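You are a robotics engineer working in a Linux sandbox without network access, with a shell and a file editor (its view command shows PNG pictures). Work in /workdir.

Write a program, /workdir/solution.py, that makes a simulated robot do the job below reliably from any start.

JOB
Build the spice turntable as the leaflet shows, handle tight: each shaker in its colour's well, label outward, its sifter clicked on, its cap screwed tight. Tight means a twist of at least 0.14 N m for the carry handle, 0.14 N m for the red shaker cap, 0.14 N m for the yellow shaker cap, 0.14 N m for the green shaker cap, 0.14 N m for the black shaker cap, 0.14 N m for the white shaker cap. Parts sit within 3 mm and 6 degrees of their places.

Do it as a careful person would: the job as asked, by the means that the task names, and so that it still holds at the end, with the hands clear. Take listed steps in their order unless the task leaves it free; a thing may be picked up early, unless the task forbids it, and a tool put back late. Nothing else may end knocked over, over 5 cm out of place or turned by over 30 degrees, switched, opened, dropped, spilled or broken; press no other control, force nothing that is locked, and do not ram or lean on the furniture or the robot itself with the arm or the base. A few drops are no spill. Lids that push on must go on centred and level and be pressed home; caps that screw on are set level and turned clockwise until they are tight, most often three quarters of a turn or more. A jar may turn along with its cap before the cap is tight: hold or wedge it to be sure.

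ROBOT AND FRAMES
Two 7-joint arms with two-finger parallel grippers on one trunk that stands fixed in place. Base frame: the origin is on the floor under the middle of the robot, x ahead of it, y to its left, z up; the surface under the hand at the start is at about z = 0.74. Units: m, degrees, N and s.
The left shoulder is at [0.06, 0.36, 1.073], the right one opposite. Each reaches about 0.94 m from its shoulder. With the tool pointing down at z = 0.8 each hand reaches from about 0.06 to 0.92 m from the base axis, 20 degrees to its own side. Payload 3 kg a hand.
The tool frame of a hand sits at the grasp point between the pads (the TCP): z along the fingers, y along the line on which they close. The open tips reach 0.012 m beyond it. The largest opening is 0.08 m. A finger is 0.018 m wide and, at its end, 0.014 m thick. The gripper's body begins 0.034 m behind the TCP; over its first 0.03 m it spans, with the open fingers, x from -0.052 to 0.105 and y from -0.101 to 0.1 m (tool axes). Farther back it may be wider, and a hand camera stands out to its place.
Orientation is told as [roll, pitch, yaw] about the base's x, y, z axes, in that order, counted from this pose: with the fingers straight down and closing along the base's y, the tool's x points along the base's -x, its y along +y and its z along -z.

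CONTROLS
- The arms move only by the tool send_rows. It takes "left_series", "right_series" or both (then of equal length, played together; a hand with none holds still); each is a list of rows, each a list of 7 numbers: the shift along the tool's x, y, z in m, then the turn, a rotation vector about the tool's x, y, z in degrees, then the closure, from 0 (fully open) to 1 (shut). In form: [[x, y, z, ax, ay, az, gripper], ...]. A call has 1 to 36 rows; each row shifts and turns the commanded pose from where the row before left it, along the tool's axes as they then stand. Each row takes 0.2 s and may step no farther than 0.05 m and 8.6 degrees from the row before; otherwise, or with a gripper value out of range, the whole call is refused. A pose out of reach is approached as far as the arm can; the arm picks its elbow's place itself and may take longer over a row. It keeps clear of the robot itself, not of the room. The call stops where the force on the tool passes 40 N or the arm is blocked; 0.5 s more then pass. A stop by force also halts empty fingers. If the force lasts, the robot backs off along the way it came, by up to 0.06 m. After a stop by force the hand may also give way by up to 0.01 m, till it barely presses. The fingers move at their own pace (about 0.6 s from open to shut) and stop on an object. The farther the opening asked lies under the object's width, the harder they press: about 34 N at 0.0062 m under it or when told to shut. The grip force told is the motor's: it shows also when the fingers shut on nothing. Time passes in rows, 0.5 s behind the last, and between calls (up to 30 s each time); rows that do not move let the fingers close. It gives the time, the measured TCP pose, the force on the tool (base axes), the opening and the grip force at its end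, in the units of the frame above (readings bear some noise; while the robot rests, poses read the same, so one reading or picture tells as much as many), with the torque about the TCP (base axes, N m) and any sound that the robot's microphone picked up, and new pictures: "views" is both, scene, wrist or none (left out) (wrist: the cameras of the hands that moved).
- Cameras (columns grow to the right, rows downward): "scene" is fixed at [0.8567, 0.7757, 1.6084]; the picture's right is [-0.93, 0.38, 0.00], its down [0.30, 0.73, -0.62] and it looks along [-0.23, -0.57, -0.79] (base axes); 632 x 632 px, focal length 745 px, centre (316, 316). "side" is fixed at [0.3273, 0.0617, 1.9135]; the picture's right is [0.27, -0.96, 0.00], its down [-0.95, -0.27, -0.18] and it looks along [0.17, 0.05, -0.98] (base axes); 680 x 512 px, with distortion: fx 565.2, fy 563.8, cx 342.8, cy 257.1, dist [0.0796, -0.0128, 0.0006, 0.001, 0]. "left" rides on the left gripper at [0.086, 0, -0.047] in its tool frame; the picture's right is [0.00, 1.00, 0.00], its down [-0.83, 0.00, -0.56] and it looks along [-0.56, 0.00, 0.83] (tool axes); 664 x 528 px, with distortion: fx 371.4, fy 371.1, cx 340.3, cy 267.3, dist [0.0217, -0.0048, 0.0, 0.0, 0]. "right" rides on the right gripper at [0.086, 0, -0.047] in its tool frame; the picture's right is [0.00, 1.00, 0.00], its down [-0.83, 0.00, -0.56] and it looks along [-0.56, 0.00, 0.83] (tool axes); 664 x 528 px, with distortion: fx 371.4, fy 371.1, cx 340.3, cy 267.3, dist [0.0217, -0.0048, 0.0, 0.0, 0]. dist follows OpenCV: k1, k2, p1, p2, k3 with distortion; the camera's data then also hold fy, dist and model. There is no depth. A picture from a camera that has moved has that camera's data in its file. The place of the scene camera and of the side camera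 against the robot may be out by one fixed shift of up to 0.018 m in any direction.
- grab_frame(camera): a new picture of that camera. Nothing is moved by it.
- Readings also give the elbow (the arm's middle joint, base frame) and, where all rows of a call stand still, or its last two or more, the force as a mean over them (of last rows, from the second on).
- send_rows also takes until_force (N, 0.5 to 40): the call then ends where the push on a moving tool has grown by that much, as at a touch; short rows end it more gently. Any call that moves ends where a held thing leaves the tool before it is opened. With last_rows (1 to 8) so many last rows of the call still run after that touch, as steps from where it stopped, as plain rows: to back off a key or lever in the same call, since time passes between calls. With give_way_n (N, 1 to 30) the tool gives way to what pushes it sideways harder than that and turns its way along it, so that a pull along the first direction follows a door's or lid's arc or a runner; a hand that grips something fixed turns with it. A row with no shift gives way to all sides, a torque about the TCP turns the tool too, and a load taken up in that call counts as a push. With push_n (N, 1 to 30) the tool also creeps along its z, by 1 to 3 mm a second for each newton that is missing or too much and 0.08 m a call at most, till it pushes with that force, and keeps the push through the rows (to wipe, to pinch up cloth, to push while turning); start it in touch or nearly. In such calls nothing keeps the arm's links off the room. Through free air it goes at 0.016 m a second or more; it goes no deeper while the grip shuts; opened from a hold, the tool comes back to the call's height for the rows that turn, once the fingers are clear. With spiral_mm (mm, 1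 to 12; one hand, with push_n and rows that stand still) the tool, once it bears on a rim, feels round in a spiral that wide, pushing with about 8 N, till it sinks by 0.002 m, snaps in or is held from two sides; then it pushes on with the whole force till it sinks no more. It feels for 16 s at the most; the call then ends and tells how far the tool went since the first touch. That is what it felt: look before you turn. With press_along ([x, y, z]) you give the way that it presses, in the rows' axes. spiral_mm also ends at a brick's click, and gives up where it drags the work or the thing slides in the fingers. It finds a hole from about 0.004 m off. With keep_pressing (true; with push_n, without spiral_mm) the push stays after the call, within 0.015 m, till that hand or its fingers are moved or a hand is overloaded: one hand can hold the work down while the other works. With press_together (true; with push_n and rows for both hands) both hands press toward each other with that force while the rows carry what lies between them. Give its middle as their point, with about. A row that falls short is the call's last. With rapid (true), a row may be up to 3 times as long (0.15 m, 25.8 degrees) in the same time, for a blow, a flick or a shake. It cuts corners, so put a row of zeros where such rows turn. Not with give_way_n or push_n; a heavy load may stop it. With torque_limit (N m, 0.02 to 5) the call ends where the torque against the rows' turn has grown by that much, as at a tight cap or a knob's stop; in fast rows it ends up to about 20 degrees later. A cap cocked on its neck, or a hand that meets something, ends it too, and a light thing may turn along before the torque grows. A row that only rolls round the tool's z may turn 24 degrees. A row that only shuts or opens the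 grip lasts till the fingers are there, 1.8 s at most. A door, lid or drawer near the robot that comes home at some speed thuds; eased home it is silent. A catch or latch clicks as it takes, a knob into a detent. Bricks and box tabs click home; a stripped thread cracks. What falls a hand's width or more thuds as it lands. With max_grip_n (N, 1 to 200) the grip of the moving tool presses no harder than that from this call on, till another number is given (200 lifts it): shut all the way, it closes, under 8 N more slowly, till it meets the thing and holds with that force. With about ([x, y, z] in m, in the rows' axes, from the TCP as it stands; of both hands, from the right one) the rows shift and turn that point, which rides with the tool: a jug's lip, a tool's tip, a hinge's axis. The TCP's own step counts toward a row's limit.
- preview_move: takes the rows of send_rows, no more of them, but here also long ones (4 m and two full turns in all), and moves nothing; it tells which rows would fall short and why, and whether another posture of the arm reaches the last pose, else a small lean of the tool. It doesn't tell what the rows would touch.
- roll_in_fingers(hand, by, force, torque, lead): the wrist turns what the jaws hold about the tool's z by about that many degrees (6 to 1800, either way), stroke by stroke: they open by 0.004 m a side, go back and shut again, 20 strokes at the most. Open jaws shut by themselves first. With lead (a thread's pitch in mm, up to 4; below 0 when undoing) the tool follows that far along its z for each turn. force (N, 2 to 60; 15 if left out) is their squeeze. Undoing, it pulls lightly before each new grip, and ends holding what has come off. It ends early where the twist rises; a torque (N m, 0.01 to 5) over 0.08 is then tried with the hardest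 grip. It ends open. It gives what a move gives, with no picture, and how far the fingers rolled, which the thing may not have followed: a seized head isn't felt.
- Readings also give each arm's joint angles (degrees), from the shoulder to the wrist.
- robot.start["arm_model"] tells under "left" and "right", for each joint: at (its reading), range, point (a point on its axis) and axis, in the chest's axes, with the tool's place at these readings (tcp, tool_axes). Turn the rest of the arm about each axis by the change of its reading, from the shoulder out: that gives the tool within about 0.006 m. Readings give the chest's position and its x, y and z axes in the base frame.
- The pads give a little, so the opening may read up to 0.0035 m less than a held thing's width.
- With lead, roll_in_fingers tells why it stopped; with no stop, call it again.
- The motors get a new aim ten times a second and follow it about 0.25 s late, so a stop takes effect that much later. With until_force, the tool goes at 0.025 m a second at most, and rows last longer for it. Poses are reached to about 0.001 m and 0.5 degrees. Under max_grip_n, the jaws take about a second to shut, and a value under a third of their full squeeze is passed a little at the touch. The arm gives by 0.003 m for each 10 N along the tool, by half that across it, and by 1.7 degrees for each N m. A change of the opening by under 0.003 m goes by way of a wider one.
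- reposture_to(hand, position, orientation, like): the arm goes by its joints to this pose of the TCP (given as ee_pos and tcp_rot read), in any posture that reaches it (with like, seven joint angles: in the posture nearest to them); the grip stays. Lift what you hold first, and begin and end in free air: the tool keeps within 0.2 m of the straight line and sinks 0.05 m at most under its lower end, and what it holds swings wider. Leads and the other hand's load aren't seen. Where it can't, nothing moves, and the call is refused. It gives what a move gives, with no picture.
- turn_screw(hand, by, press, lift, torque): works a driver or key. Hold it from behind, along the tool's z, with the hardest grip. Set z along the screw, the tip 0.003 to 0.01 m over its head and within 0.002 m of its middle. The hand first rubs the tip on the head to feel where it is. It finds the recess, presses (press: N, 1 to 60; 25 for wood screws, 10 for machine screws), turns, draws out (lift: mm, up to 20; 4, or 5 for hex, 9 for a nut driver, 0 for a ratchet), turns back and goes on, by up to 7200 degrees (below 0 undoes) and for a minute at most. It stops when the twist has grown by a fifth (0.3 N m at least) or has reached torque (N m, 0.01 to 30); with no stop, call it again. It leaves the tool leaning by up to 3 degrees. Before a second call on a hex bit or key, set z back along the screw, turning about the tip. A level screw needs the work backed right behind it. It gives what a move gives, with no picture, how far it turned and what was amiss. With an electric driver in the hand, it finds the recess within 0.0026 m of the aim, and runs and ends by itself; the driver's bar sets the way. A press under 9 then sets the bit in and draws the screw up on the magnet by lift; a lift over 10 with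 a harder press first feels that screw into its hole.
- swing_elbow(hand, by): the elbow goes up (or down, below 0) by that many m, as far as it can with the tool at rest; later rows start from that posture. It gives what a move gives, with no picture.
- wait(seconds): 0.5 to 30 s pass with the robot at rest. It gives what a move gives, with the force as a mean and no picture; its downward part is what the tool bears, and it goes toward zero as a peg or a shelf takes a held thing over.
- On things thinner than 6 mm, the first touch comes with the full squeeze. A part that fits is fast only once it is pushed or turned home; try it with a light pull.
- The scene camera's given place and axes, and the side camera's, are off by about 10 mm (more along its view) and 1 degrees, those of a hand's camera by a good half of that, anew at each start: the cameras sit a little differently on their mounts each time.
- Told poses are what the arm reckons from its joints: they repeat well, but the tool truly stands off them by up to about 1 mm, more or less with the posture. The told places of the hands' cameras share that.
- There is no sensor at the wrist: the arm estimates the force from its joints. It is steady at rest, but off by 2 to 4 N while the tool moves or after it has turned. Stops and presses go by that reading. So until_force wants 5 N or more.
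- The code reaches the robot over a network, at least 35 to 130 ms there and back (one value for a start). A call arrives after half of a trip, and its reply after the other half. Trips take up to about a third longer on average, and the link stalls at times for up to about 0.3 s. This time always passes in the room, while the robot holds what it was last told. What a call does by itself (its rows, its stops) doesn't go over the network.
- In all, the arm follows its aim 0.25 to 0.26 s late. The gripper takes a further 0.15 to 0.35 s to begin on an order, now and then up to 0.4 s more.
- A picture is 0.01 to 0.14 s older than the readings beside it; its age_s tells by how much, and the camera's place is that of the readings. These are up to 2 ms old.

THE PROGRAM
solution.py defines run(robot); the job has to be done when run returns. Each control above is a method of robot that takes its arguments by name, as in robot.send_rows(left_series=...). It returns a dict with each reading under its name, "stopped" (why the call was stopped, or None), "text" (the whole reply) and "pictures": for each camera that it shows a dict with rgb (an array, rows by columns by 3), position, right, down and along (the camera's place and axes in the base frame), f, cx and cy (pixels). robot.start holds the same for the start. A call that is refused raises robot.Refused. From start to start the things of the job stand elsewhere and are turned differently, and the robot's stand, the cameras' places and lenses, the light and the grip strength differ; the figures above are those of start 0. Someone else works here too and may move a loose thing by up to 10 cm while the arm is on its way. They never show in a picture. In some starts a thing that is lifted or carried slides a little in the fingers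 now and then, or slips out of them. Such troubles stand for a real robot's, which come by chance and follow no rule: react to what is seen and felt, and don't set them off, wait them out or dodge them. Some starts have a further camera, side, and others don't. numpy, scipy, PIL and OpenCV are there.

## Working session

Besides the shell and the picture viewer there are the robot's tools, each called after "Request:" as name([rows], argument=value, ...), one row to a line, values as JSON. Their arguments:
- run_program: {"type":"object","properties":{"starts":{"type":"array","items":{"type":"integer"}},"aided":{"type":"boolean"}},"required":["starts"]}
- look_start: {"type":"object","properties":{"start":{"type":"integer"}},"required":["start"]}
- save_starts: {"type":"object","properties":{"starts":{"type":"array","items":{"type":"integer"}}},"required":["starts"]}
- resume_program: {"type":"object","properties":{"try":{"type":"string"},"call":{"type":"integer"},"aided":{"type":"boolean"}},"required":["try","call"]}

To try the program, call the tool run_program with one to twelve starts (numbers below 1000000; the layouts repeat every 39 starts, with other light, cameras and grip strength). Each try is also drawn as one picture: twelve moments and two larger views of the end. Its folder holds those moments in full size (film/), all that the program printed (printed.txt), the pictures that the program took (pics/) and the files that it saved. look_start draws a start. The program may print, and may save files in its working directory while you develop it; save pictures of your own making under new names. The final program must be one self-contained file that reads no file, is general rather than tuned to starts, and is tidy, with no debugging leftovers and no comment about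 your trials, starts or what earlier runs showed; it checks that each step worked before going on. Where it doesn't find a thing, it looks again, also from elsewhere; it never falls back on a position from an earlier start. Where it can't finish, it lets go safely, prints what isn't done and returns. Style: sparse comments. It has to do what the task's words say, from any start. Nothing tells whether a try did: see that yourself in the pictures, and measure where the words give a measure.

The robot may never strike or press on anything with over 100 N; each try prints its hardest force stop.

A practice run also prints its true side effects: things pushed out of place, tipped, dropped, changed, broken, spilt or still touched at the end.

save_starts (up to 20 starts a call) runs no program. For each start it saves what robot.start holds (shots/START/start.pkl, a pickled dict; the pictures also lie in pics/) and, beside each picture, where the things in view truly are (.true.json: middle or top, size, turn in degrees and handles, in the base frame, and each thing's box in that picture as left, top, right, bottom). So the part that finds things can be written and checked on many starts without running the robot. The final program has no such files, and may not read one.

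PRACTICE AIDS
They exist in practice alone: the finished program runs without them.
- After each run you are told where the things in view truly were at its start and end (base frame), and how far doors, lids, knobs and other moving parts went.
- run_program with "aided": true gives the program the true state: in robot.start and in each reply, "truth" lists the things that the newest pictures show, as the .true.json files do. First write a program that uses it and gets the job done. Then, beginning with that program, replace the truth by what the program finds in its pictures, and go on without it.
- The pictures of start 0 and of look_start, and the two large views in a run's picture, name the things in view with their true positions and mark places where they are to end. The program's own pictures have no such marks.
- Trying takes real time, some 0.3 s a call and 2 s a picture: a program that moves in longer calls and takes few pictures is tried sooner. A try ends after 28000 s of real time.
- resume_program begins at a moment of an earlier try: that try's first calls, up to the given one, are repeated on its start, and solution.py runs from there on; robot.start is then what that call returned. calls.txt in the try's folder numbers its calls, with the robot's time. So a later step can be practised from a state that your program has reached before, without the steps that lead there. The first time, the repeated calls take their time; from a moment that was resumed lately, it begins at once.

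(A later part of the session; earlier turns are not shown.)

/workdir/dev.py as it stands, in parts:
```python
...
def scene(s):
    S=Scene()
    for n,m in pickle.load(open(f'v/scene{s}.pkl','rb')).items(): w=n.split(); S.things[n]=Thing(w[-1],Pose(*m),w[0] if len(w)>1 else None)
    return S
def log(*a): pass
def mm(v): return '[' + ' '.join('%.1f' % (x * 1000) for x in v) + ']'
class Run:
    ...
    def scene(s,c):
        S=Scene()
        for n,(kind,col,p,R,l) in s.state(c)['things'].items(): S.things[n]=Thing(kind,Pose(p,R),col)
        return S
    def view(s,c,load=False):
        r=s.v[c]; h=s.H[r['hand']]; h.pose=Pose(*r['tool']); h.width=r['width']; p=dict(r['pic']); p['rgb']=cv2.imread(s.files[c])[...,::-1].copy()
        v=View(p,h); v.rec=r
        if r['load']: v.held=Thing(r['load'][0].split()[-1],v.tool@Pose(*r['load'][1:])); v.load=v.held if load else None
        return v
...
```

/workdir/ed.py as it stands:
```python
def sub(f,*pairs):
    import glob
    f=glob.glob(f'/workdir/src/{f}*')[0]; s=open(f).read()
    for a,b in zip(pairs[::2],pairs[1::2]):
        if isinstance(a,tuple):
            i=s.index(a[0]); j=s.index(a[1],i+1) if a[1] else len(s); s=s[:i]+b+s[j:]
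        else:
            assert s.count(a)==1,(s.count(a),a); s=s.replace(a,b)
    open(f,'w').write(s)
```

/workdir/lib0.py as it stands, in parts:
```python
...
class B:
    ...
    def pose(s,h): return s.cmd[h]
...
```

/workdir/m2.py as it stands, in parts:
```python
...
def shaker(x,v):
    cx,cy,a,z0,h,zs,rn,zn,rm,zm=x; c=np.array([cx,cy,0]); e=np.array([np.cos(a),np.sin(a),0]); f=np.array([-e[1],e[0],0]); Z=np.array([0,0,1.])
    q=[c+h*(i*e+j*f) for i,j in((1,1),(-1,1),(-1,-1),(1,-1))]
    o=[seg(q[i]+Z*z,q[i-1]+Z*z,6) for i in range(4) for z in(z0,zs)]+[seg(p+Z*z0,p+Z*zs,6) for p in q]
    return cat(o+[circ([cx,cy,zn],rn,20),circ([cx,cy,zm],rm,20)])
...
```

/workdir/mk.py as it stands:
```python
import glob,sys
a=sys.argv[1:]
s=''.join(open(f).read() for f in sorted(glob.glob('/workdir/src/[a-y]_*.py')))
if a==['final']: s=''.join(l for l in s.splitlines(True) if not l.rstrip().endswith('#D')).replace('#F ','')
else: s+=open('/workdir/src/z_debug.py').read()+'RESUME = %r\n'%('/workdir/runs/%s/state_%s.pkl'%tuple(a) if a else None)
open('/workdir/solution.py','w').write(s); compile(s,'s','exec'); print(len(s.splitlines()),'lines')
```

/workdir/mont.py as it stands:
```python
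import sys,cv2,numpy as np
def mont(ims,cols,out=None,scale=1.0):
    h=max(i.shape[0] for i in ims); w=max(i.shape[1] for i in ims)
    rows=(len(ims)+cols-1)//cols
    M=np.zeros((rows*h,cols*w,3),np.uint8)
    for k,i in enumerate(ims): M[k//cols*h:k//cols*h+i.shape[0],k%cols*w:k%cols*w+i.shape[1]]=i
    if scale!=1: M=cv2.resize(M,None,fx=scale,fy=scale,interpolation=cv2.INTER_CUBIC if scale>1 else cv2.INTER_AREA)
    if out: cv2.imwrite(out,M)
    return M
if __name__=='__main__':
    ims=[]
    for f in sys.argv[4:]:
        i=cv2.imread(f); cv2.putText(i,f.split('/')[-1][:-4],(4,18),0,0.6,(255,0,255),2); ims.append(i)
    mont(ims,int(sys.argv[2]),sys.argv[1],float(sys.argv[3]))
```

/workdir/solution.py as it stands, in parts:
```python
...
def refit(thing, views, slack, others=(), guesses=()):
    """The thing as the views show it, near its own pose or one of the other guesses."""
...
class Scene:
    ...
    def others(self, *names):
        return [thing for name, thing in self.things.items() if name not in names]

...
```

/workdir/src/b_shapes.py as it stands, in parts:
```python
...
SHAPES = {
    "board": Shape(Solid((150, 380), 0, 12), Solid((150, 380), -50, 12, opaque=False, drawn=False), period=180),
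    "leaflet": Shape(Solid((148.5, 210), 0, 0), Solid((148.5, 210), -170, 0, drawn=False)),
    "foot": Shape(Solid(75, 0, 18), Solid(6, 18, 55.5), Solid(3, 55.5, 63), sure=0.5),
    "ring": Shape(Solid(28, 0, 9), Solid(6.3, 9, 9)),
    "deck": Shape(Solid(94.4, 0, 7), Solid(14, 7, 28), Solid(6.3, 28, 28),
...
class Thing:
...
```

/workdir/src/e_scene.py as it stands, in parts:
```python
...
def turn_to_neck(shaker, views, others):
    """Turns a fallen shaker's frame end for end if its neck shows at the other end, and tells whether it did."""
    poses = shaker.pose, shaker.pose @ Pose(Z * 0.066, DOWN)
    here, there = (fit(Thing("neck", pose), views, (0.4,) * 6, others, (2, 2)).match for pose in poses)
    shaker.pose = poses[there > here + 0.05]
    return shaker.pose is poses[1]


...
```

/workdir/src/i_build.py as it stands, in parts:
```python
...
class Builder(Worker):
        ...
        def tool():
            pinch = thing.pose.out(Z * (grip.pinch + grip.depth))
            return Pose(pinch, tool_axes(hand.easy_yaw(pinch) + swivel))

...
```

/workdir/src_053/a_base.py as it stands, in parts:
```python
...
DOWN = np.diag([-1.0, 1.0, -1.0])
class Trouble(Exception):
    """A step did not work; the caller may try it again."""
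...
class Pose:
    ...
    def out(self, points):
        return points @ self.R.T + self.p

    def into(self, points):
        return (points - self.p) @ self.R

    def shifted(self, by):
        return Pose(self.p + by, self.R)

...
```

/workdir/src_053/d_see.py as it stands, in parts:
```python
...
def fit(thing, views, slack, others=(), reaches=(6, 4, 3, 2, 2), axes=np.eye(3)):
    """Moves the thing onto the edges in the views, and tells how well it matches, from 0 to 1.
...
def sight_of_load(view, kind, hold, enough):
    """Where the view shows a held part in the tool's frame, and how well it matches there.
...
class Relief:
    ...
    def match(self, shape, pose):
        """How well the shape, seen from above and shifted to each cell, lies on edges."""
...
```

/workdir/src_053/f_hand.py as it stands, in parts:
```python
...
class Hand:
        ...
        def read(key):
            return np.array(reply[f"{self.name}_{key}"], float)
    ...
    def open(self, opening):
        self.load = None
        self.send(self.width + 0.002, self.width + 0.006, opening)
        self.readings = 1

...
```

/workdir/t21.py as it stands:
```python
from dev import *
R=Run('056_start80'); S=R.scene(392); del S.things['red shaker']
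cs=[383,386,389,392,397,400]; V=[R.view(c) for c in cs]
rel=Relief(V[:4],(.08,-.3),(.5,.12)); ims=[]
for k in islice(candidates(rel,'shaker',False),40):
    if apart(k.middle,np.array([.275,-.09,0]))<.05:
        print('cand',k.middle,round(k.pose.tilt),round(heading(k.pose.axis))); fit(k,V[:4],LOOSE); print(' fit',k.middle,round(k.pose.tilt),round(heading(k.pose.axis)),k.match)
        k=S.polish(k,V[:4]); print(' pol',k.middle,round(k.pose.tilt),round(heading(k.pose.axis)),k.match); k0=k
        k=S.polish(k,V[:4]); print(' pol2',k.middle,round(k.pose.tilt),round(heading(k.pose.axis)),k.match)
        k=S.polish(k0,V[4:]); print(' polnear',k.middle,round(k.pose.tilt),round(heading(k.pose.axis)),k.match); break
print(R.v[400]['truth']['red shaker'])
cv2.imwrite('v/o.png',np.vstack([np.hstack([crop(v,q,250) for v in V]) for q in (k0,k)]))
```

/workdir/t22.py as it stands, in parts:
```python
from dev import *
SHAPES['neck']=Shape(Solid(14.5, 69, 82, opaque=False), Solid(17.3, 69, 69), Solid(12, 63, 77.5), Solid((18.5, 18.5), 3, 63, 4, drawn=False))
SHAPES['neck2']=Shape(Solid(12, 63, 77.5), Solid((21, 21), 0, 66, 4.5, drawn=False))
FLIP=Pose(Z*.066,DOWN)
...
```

```bash
cd /workdir && cat > t23.py <<'E'
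from dev import *
for d in sorted(glob.glob('runs/046_*')+glob.glob('runs/05[26]_*')):
    L=open(d+'/log.txt').read().split('\n'); R=None
    for l in L:
        m=re.match(r'(\d+) \d+ +hold ([\w ]+) \[(.*?)\] \[(.*?)\] \[.*?\] ([\d.]+) ([\d.]+) true-seen (.*)',l)
        if not m or not .75<float(m[6])/float(m[5])<.87: continue
        R=R or Run(d[5:]); c=int(m[1])
        if c not in R.v: continue
        v=R.view(c); kind=m[2].split()[-1]; first=Pose(*v.rec['load'][1:]).shifted(np.array(m[3].split(),float)/1000)
        a=sight_of_load(v,kind,first,0); b=sight_of_load(v,kind,first,2); t=v.rec['truth'].get(m[2])
        e=lambda h:mm(v.tool.into(np.array(t['centre']))-h.out(Z*SHAPES[kind].height/2)) if t else ''
        print(d[5:],c,m[2],m[5],'local %.2f'%a[1],mm(a[0].p-first.p),e(a[0]),'full %.2f'%b[1],mm(b[0].p-first.p),e(b[0]),flush=True)
E
timeout 500 python3 t23.py
```

```text
046_start24 596 white sifter 0.83 local 0.72 [-0.1 0.3 -0.2]  full 0.72 [-0.3 0.4 -0.0] 
046_start24 626 white sifter 0.9 local 0.78 [-0.2 0.1 -0.2]  full 0.80 [-0.9 -0.1 0.1] 
046_start25 504 white sifter 0.89 local 0.73 [-0.1 -0.1 0.0]  full 0.73 [-0.3 -0.0 0.2] 
046_start25 534 white sifter 0.95 local 0.73 [0.2 0.1 0.3]  full 0.75 [0.2 0.1 0.4] 
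046_start26 592 white sifter 0.93 local 0.74 [-0.2 0.1 -0.2]  full 0.78 [-1.0 0.0 0.3] 
046_start26 947 white cap 0.93 local 0.80 [0.0 0.3 0.3]  full 0.80 [-0.2 0.3 0.5] 
046_start59 533 yellow shaker 0.64 local 0.53 [0.5 -0.2 -0.1] [0.0 -0.1 -0.2] full 0.67 [1.3 -0.4 -2.2] [-0.9 0.1 2.0]
046_start59 661 white sifter 0.91 local 0.77 [-0.0 -0.1 -0.0]  full 0.77 [-0.3 -0.2 0.1] 
046_start59 691 white sifter 0.94 local 0.81 [-0.2 -0.2 -0.3]  full 0.83 [-0.5 -0.3 -0.2] 
046_start60 212 black shaker 0.55 local 0.46 [-0.6 0.7 -0.1] [-0.2 0.4 0.4] full 0.54 [-0.4 1.0 -2.2] [0.0 0.2 2.5]
046_start60 268 red shaker 0.65 local 0.54 [-0.0 0.1 0.2] [-0.5 -0.3 -0.8] full 0.59 [-1.9 -0.6 -11.3] [-0.3 -0.2 5.1]
046_start60 303 red shaker 0.57 local 0.48 [-0.7 0.1 0.2] [-0.0 0.2 0.2] full 0.59 [-0.8 0.4 -1.6] [0.7 -0.1 2.0]
046_start60 488 white shaker 0.58 local 0.45 [0.4 -0.0 -0.3] [0.3 0.1 1.2] full 0.51 [1.2 -0.0 -0.9] [-0.0 0.1 1.8]
046_start60 634 yellow shaker 0.6 local 0.50 [-0.2 0.2 0.1] [0.5 -0.3 0.1] full 0.70 [-0.9 0.2 -1.1] [1.1 -0.3 1.3]
046_start60 743 white sifter 0.91 local 0.73 [-0.1 -0.1 -0.0]  full 0.74 [-0.0 -0.1 -0.1] 
046_start61 542 white sifter 0.92 local 0.78 [-0.2 -0.4 -0.2]  full 0.83 [-0.8 -0.6 0.2] 
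046_start62 265 white shaker 0.66 local 0.57 [-0.6 -0.2 -0.4] [0.5 -0.3 0.0] full 0.69 [-0.6 -0.4 -1.6] [0.9 -0.0 1.2]
046_start62 395 yellow shaker 0.64 local 0.55 [0.2 -0.5 -0.4] [-0.3 0.2 0.7] full 0.74 [0.6 -0.7 -1.7] [-0.6 0.4 2.1]
046_start62 604 white cap 0.88 local 0.71 [-0.3 0.1 -0.4]  full 0.71 [-0.6 0.2 -0.3] 
046_start62 637 white cap 0.86 local 0.71 [-0.2 -0.2 -0.5]  full 0.73 [0.4 -0.3 -0.9] 
046_start62 667 white cap 0.91 local 0.70 [0.1 0.1 0.4]  full 0.83 [-0.8 0.1 1.6] 
046_start66 333 deck 0.82 local 0.68 [0.5 -0.0 0.5] [-0.7 -0.1 0.3] full 0.67 [0.9 -0.1 0.5] [-0.9 -0.0 0.3]
046_start66 549 white shaker 0.79 local 0.56 [-0.1 -0.2 -0.1] [0.2 0.7 -0.1] full 0.65 [0.4 -0.2 -2.1] [0.5 0.7 1.9]
046_start66 661 white sifter 0.91 local 0.76 [-0.4 0.3 -0.7] [0.4 -0.5 40.1] full 0.80 [0.4 0.5 -1.3] [-0.3 -0.7 40.8]
046_start66 699 white sifter 0.91 local 0.79 [-0.1 0.6 -0.0] [-239.5 -337.5 -205.0] full 0.85 [-0.7 0.7 0.3] [-239.0 -337.6 -205.3]
046_start67 632 white sifter 0.92 local 0.80 [-0.1 -0.3 -0.1]  full 0.80 [-0.1 -0.4 -0.1] 
046_start67 1006 white cap 0.91 local 0.72 [0.2 -0.5 -0.1]  full 0.76 [0.9 -0.6 -0.4] 
052_start78 431 white sifter 0.9 local 0.73 [0.1 0.0 0.3]  full 0.76 [-0.3 0.1 0.6] 
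052_start78 742 white cap 0.9 local 0.73 [-0.1 -0.5 0.1]  full 0.75 [-0.4 -0.6 0.3] 
052_start78 772 white cap 0.89 local 0.70 [-0.0 -0.9 0.0]  full 0.73 [-0.0 -1.1 -0.1] 
052_start81 767 white cap 0.93 local 0.79 [0.3 0.5 0.1]  full 0.82 [0.8 0.6 -0.1] 
052_start82 372 black shaker 0.62 local 0.48 [0.1 -0.7 -0.2] [0.6 0.7 1.1] full 0.55 [1.1 -1.0 -1.7] [-0.3 1.0 2.6]
052_start82 735 red cap 0.91 local 0.79 [0.3 -0.7 0.2] [0.4 0.5 0.1] full 0.85 [0.9 -0.9 -0.1] [-0.1 0.6 0.4]
052_start82 786 white cap 0.93 local 0.77 [0.1 -0.8 0.1]  full 0.79 [0.3 -1.0 0.1] 
052_start82 922 green cap 0.89 local 0.77 [0.0 -0.8 -0.0] [-0.1 1.4 -0.1] full 0.82 [0.5 -1.1 -0.2] [-0.5 1.6 0.2]
052_start82 933 green cap 0.89 local 0.74 [0.2 -0.8 0.3] [0.1 0.7 0.3] full 0.79 [0.7 -1.0 0.1] [-0.3 1.0 0.5]
052_start83 562 white sifter 0.94 local 0.79 [-0.2 -0.0 -0.0]  full 0.85 [-1.0 -0.1 0.5] 
052_start84 530 white sifter 0.92 local 0.74 [-0.1 -0.1 -0.2]  full 0.74 [-0.3 -0.2 -0.1] 
052_start84 899 white cap 0.89 local 0.76 [0.0 0.1 -0.1]  full 0.76 [0.2 0.1 -0.2] 
052_start84 929 white cap 0.81 local 0.67 [0.0 -0.5 0.0]  full 0.68 [0.2 -0.6 0.0] 
052_start84 998 handle 0.71 local 0.58 [1.3 -0.6 0.2]  full 0.75 [1.5 -0.8 0.9] 
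052_start85 334 black shaker 0.58 local 0.46 [0.1 0.5 -0.2] [0.1 -0.4 -0.5] full 0.51 [-3.1 0.5 -3.4] [3.2 -0.4 2.7]
052_start85 624 white sifter 0.95 local 0.53 [0.5 0.1 0.6]  full 0.77 [0.0 0.2 1.8] 
052_start85 679 yellow sifter 0.96 local 0.83 [-0.1 -0.3 0.1] [-0.5 -1.7 0.2] full 0.85 [-0.8 -0.3 0.6] [0.1 -1.6 -0.3]
052_start85 876 yellow cap 0.93 local 0.80 [-0.5 0.1 -0.3] [0.8 0.1 0.7] full 0.88 [-1.7 0.3 0.3] [2.0 -0.1 0.1]
052_start85 951 red cap 0.9 local 0.73 [-0.6 -0.2 -0.4] [0.4 -0.4 -0.4] full 0.78 [-1.4 -0.2 -0.0] [1.1 -0.4 -0.8]
052_start88 578 white sifter 0.9 local 0.73 [0.2 -0.1 0.2]  full 0.75 [0.6 -0.2 -0.0] 
052_start91 218 green shaker 0.4 local 0.34 [0.0 -0.1 0.2] [-0.4 -1.2 21.1] full 0.39 [4.9 -0.1 9.4] [0.4 -1.2 12.0]
052_start91 227 green shaker 0.4 local 0.34 [0.0 0.0 0.2] [-0.8 -0.1 20.6] full 0.41 [4.0 0.2 10.2] [-0.8 -0.4 10.7]
052_start91 256 green shaker 0.36 local 0.30 [-0.1 0.2 0.2] [-5.2 -0.6 14.1] full 0.36 [-11.9 1.0 6.1] [1.8 -1.0 7.5]
052_start91 274 green shaker 0.36 local 0.29 [-0.1 0.3 0.1] [-5.5 -0.9 17.7] full 0.37 [-0.5 0.2 10.0] [-5.1 -0.8 7.8]
056_start79 321 green shaker 0.6 local 0.51 [-0.2 -0.2 -0.5] [0.9 -0.2 0.8] full 0.59 [0.2 -0.3 -1.7] [0.4 -0.2 2.0]
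056_start79 453 white sifter 0.92 local 0.80 [0.1 0.1 0.3]  full 0.80 [-0.2 0.1 0.5] 
056_start79 637 white cap 0.86 local 0.28 [-0.0 -0.1 0.1]  full 0.69 [0.0 -0.3 11.0] 
056_start79 667 white cap 0.9 local 0.80 [-0.6 0.5 -0.7]  full 0.89 [-1.1 0.5 -0.6] 
056_start79 992 handle 0.85 local 0.64 [1.0 0.4 0.2]  full 0.89 [-0.8 0.4 4.5] 
056_start79 1003 handle 0.85 local 0.65 [1.1 0.6 0.3]  full 0.90 [-0.7 0.8 4.3] 
056_start86 790 white shaker 0.73 local 0.61 [0.2 0.2 -0.6] [0.3 -0.1 1.1] full 0.65 [0.8 0.2 -0.9] [-0.0 -0.0 1.4]
056_start86 1044 green cap 0.89 local 0.81 [-0.1 1.0 -0.1] [0.5 -0.2 0.3] full 0.89 [-0.3 1.2 -0.0] [0.6 -0.4 0.3]
056_start86 1266 white cap 0.88 local 0.52 [-0.1 1.0 -0.1]  full 0.74 [-0.2 1.5 -0.3] 
056_start87 456 white sifter 0.91 local 0.68 [-0.3 0.2 -0.2]  full 0.70 [-0.6 0.3 -0.1] 
056_start87 563 green cap 0.8 local 0.67 [-0.4 -0.1 -0.6] [-1.5 -0.6 0.5] full 0.84 [-2.4 -0.7 0.3] [0.4 -0.1 -0.4]
056_start87 574 green cap 0.8 local 0.73 [-0.4 -0.3 -0.3] [-0.6 -0.3 0.2] full 0.86 [-1.4 -0.7 0.2] [0.4 0.1 -0.3]
056_start87 678 black cap 0.86 local 0.75 [-0.6 -0.1 -0.9] [-0.2 -0.5 0.7] full 0.87 [-1.6 -0.3 -0.6] [0.7 -0.2 0.4]
056_start89 242 white shaker 0.53 local 0.41 [-0.4 0.4 0.0] [-0.4 -0.3 -0.6] full 0.48 [0.9 0.6 -2.2] [-0.4 -0.5 1.6]
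056_start89 476 white sifter 0.92 local 0.73 [-0.1 -0.0 -0.2]  full 0.73 [-0.1 -0.0 -0.2] 
056_start90 239 white sifter 0.9 local 0.74 [-0.1 0.0 -0.1]  full 0.77 [-1.4 0.1 0.6] 
056_start90 401 white shaker 0.56 local 0.46 [-0.5 0.2 -0.3] [-0.7 0.4 -0.3] full 0.57 [-0.8 -0.1 -2.0] [-0.4 0.7 1.4]
056_start90 449 yellow shaker 0.63 local 0.52 [-0.4 -0.5 -0.1] [0.4 -0.0 -0.2] full 0.60 [-0.6 -0.6 -1.8] [0.4 0.1 1.4]
056_start90 665 white sifter 0.9 local 0.75 [-0.2 -0.2 -0.2]  full 0.77 [-0.3 -0.2 -0.2] 
056_start91 198 green shaker 0.67 local 0.53 [-0.8 0.4 -0.3] [0.2 0.6 -0.1] full 0.76 [-0.6 0.6 -2.2] [0.5 0.4 1.8]
056_start91 229 white shaker 0.76 local 0.63 [-0.2 -0.0 -0.5] [-0.6 -1.0 1.6] full 0.64 [-0.7 0.0 -0.7] [-0.4 -1.0 1.9]
056_start91 256 yellow shaker 0.72 local 0.59 [-0.1 0.8 -0.3] [0.9 -0.1 0.6] full 0.62 [0.3 0.8 -1.4] [0.9 -0.1 1.7]
056_start91 431 white sifter 0.92 local 0.16 [-0.1 -0.3 -0.0]  full 0.71 [-0.1 0.2 3.8] 
056_start91 809 red cap 0.87 local 0.76 [0.2 0.7 -0.0] [1.7 0.2 0.0] full 0.84 [0.8 0.9 -0.4] [1.0 0.1 0.4]
056_start92 292 white shaker 0.58 local 0.46 [0.0 0.2 -0.4] [-0.3 0.4 -0.1] full 0.60 [0.3 0.2 -2.4] [-0.6 0.3 1.9]
056_start92 364 yellow shaker 0.61 local 0.49 [-0.5 0.2 -0.2] [-0.8 -0.3 0.5] full 0.62 [-1.0 0.1 -1.3] [-0.2 -0.2 1.6]
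056_start92 654 white sifter 0.9 local 0.76 [0.1 0.1 0.1]  full 0.78 [1.1 0.1 -0.5] 
056_start92 822 white cap 0.92 local 0.70 [0.1 1.1 0.2]  full 0.80 [0.6 1.5 0.1] 
056_start93 444 yellow shaker 0.66 local 0.50 [-0.5 0.5 -0.2] [0.2 -0.5 -0.3] full 0.85 [-0.8 0.8 -2.1] [0.7 -0.8 1.5]
056_start93 645 white sifter 0.94 local 0.77 [-0.1 -0.4 -0.1]  full 0.79 [-0.1 -0.5 -0.2] 
056_start93 793 white cap 0.93 local 0.68 [0.3 -0.4 -0.1]  full 0.75 [1.1 -0.5 -0.4] 
056_start94 650 red cap 0.95 local 0.79 [0.3 -0.2 -0.2] [-0.6 -0.0 0.1] full 0.89 [1.1 -0.4 -0.6] [-1.4 0.1 0.5]
056_start94 855 green cap 0.93 local 0.75 [0.6 0.3 0.2] [-0.1 0.5 -0.4] full 0.85 [1.6 0.2 -0.3] [-1.1 0.6 0.1]
```

```bash
cd /workdir && python3 - <<'E'
from ed import sub
sub('h_', '''        if thing.kind == "shaker" and thing.pose.tilt > 60 and turn_to_neck(thing, views, self.scene.others(thing.name)):
''', '''        fallen = thing.kind == "shaker" and thing.pose.tilt > 60
        if fallen and turn_to_neck(thing, views, self.scene.others(thing.name)):
''')
E
cat >> t21.py <<'E'
k0=refit(k0,V[4:],(3,3,.3,2,2,3)); print(k0.middle, turn_to_neck(k0,V[4:],S.others()), k0.middle, turn_to_neck(k0,V[4:],S.others()))
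E
python3 t21.py | tail -1; python3 mk.py final && awk 'length>120' solution.py; python3 mk.py; grep -n "turn_to_neck\|range(12)" solution.py
```

```text
[ 0.284  -0.0908  0.7613] False [ 0.284  -0.0908  0.7613] False
1858 lines
1945 lines
596:def turn_to_neck(shaker, views, others):
1340:        if fallen and turn_to_neck(thing, views, self.scene.others(thing.name)):
1817:        for _ in range(12):
```

```bash
cd /workdir && python3 - <<'E'
from ed import sub
sub('e_', ('    poses = shaker.pose, shaker.pose @ Pose(Z * 0.066, DOWN)', 'def turn_to_colours'), '''    def neck(pose):
        necks = [Thing("neck", pose @ Pose(Z * slide / 1000)) for slide in range(-6, 7, 2)]
        return max((fit(neck, views, (0.5,) * 6, others, (2, 2)) for neck in necks), key=attrgetter("match"))

    here, there = neck(shaker.pose), neck(shaker.pose @ Pose(Z * 0.066, DOWN))
    if there.match > here.match + 0.05:
        shaker.pose, shaker.labelled = there.pose, False
    return shaker.pose is there.pose


''')
sub('h_', '''            thing.labelled = False
            raise Trouble(f"the {thing.name} lies''', '''            raise Trouble(f"the {thing.name} lies''')
E
grep -n -A14 "^def turn_to_neck" src/e_scene.py; python3 t21.py | tail -1
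python3 - <<'E'
s=open('/workdir/t22.py').read()
s=s[:s.index("        out=[]")].replace("SHAPES['neck']=","SHAPES['neck0']=")+'''        def neck(pose): return round(max(fit(Thing("neck", pose @ Pose(Z * s / 1000)), V, (0.5,) * 6, O, (2, 2)).match for s in range(-6,7,2)),2)
        k=refit(k,V,(3,3,.3,2,2,3),O); w=refit(Thing('shaker',k.pose@FLIP),V,(3,3,.3,2,2,3),O)
        print(d[5:],c,m[2][:3],[neck(k.pose),neck(k.pose@FLIP)],[neck(w.pose),neck(w.pose@FLIP)],turn_to_neck(k,V,O),turn_to_neck(w,V,O),mm(w.middle-mid),flush=True)
'''
open('/workdir/t22b.py','w').write(s)
E
timeout 500 python3 t22b.py
```

```text
73:def turn_to_neck(shaker, views, others):
74-    """Turns a fallen shaker's frame end for end if its neck shows at the other end, and tells whether it did."""
75-    def neck(pose):
76-        necks = [Thing("neck", pose @ Pose(Z * slide / 1000)) for slide in range(-6, 7, 2)]
77-        return max((fit(neck, views, (0.5,) * 6, others, (2, 2)) for neck in necks), key=attrgetter("match"))
78-
79-    here, there = neck(shaker.pose), neck(shaker.pose @ Pose(Z * 0.066, DOWN))
80-    if there.match > here.match + 0.05:
81-        shaker.pose, shaker.labelled = there.pose, False
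82-    return shaker.pose is there.pose
83-
84-
85-def turn_to_colours(deck, views):
86-    """Turns the deck's frame so that each well is where its colour is seen."""
87-    ring = toward(np.arange(0, 360, 30.0)) * 0.012 + Z * 0.025
[ 0.284  -0.0908  0.7613] True [ 0.2706 -0.0874  0.7612] False
044_start12 365 yel [0.5, 0.23] [0.23, 0.38] False True [-0.2 0.1 0.5]
044_start12 443 red [0.42, 0.21] [0.18, 0.32] False True [1.1 0.4 -1.5]
044_start15 218 red [0.51, 0.17] [0.19, 0.4] False True [0.0 1.0 1.2]
044_start16 305 whi [0.39, 0.19] [0.18, 0.27] False True [-0.7 -0.5 1.9]
044_start17 308 yel [0.36, 0.23] [0.23, 0.37] False True [2.0 1.5 -0.3]
044_start19 193 yel [0.58, 0.24] [0.23, 0.55] False True [1.1 -0.5 -0.3]
044_start8 222 red [0.47, 0.19] [0.15, 0.48] False True [0.6 0.2 -0.0]
044_start8 244 red [0.59, 0.29] [0.27, 0.52] False True [-0.3 -0.6 0.4]
045_start23 325 yel [0.49, 0.21] [0.22, 0.45] False True [0.3 0.2 1.2]
045_start27 276 gre [0.59, 0.2] [0.17, 0.51] False True [-0.8 -0.5 0.7]
045_start27 422 whi [0.43, 0.11] [0.13, 0.45] False True [1.1 0.9 1.0]
045_start28 215 bla [0.47, 0.19] [0.18, 0.41] False True [0.6 -0.9 -0.2]
045_start28 237 bla [0.49, 0.18] [0.19, 0.48] False True [0.1 -0.7 -0.3]
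046_start25 310 yel [0.53, 0.17] [0.17, 0.44] False True [0.8 0.4 -0.6]
046_start26 337 yel [0.5, 0.13] [0.15, 0.38] False True [1.8 2.1 0.2]
046_start60 262 red [0.56, 0.23] [0.21, 0.53] False True [-0.7 0.5 -0.4]
046_start60 359 gre [0.52, 0.12] [0.12, 0.46] False True [0.7 -0.0 0.3]
046_start60 628 yel [0.46, 0.13] [0.11, 0.32] False True [-0.2 -0.4 0.6]
046_start62 360 yel [0.46, 0.15] [0.15, 0.46] False True [2.1 0.4 0.2]
046_start66 394 gre [0.6, 0.24] [0.21, 0.51] False True [0.5 -0.1 0.1]
046_start66 510 whi [0.44, 0.19] [0.2, 0.36] False True [0.3 -0.3 0.4]
046_start67 208 bla [0.42, 0.22] [0.21, 0.39] False True [-4.8 -1.6 0.1]
046_start67 238 bla [0.41, 0.23] [0.22, 0.41] False True [-6.4 -1.8 0.1]
046_start67 263 bla [0.58, 0.15] [0.15, 0.58] False True [0.4 -0.8 0.1]
052_start81 264 red [0.41, 0.21] [0.23, 0.38] False True [-3.8 2.8 0.0]
052_start83 289 gre [0.54, 0.18] [0.2, 0.52] False True [0.6 -0.4 -0.2]
052_start83 393 bla [0.53, 0.2] [0.2, 0.48] False True [0.7 -0.1 0.6]
052_start84 204 yel [0.53, 0.18] [0.22, 0.36] False True [-0.1 -0.5 1.1]
056_start80 340 red [0.46, 0.32] [0.29, 0.48] False True [1.8 2.0 -1.2]
056_start80 400 red [0.38, 0.21] [0.29, 0.28] False False [12.0 -3.8 -0.5]
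056_start86 538 red [0.46, 0.2] [0.18, 0.49] False True [0.0 0.7 0.3]
056_start86 561 red [0.51, 0.27] [0.28, 0.5] False True [-5.0 3.7 -0.1]
056_start90 416 yel [0.48, 0.2] [0.24, 0.37] False True [0.4 1.1 0.5]
056_start90 499 red [0.55, 0.22] [0.21, 0.43] False True [0.3 -0.4 1.0]
056_start92 325 yel [0.48, 0.21] [0.25, 0.37] False True [1.6 0.1 -0.2]
056_start93 338 red [0.56, 0.2] [0.2, 0.53] False True [0.6 -0.9 1.2]
056_start94 321 whi [0.46, 0.2] [0.17, 0.37] False True [-0.0 -0.8 0.2]
```

```bash
cd /workdir && python3 mk.py final && awk 'length>120' solution.py; python3 mk.py; rm -rf src_053; cp -r src src_057
```

```text
1861 lines
1948 lines
```

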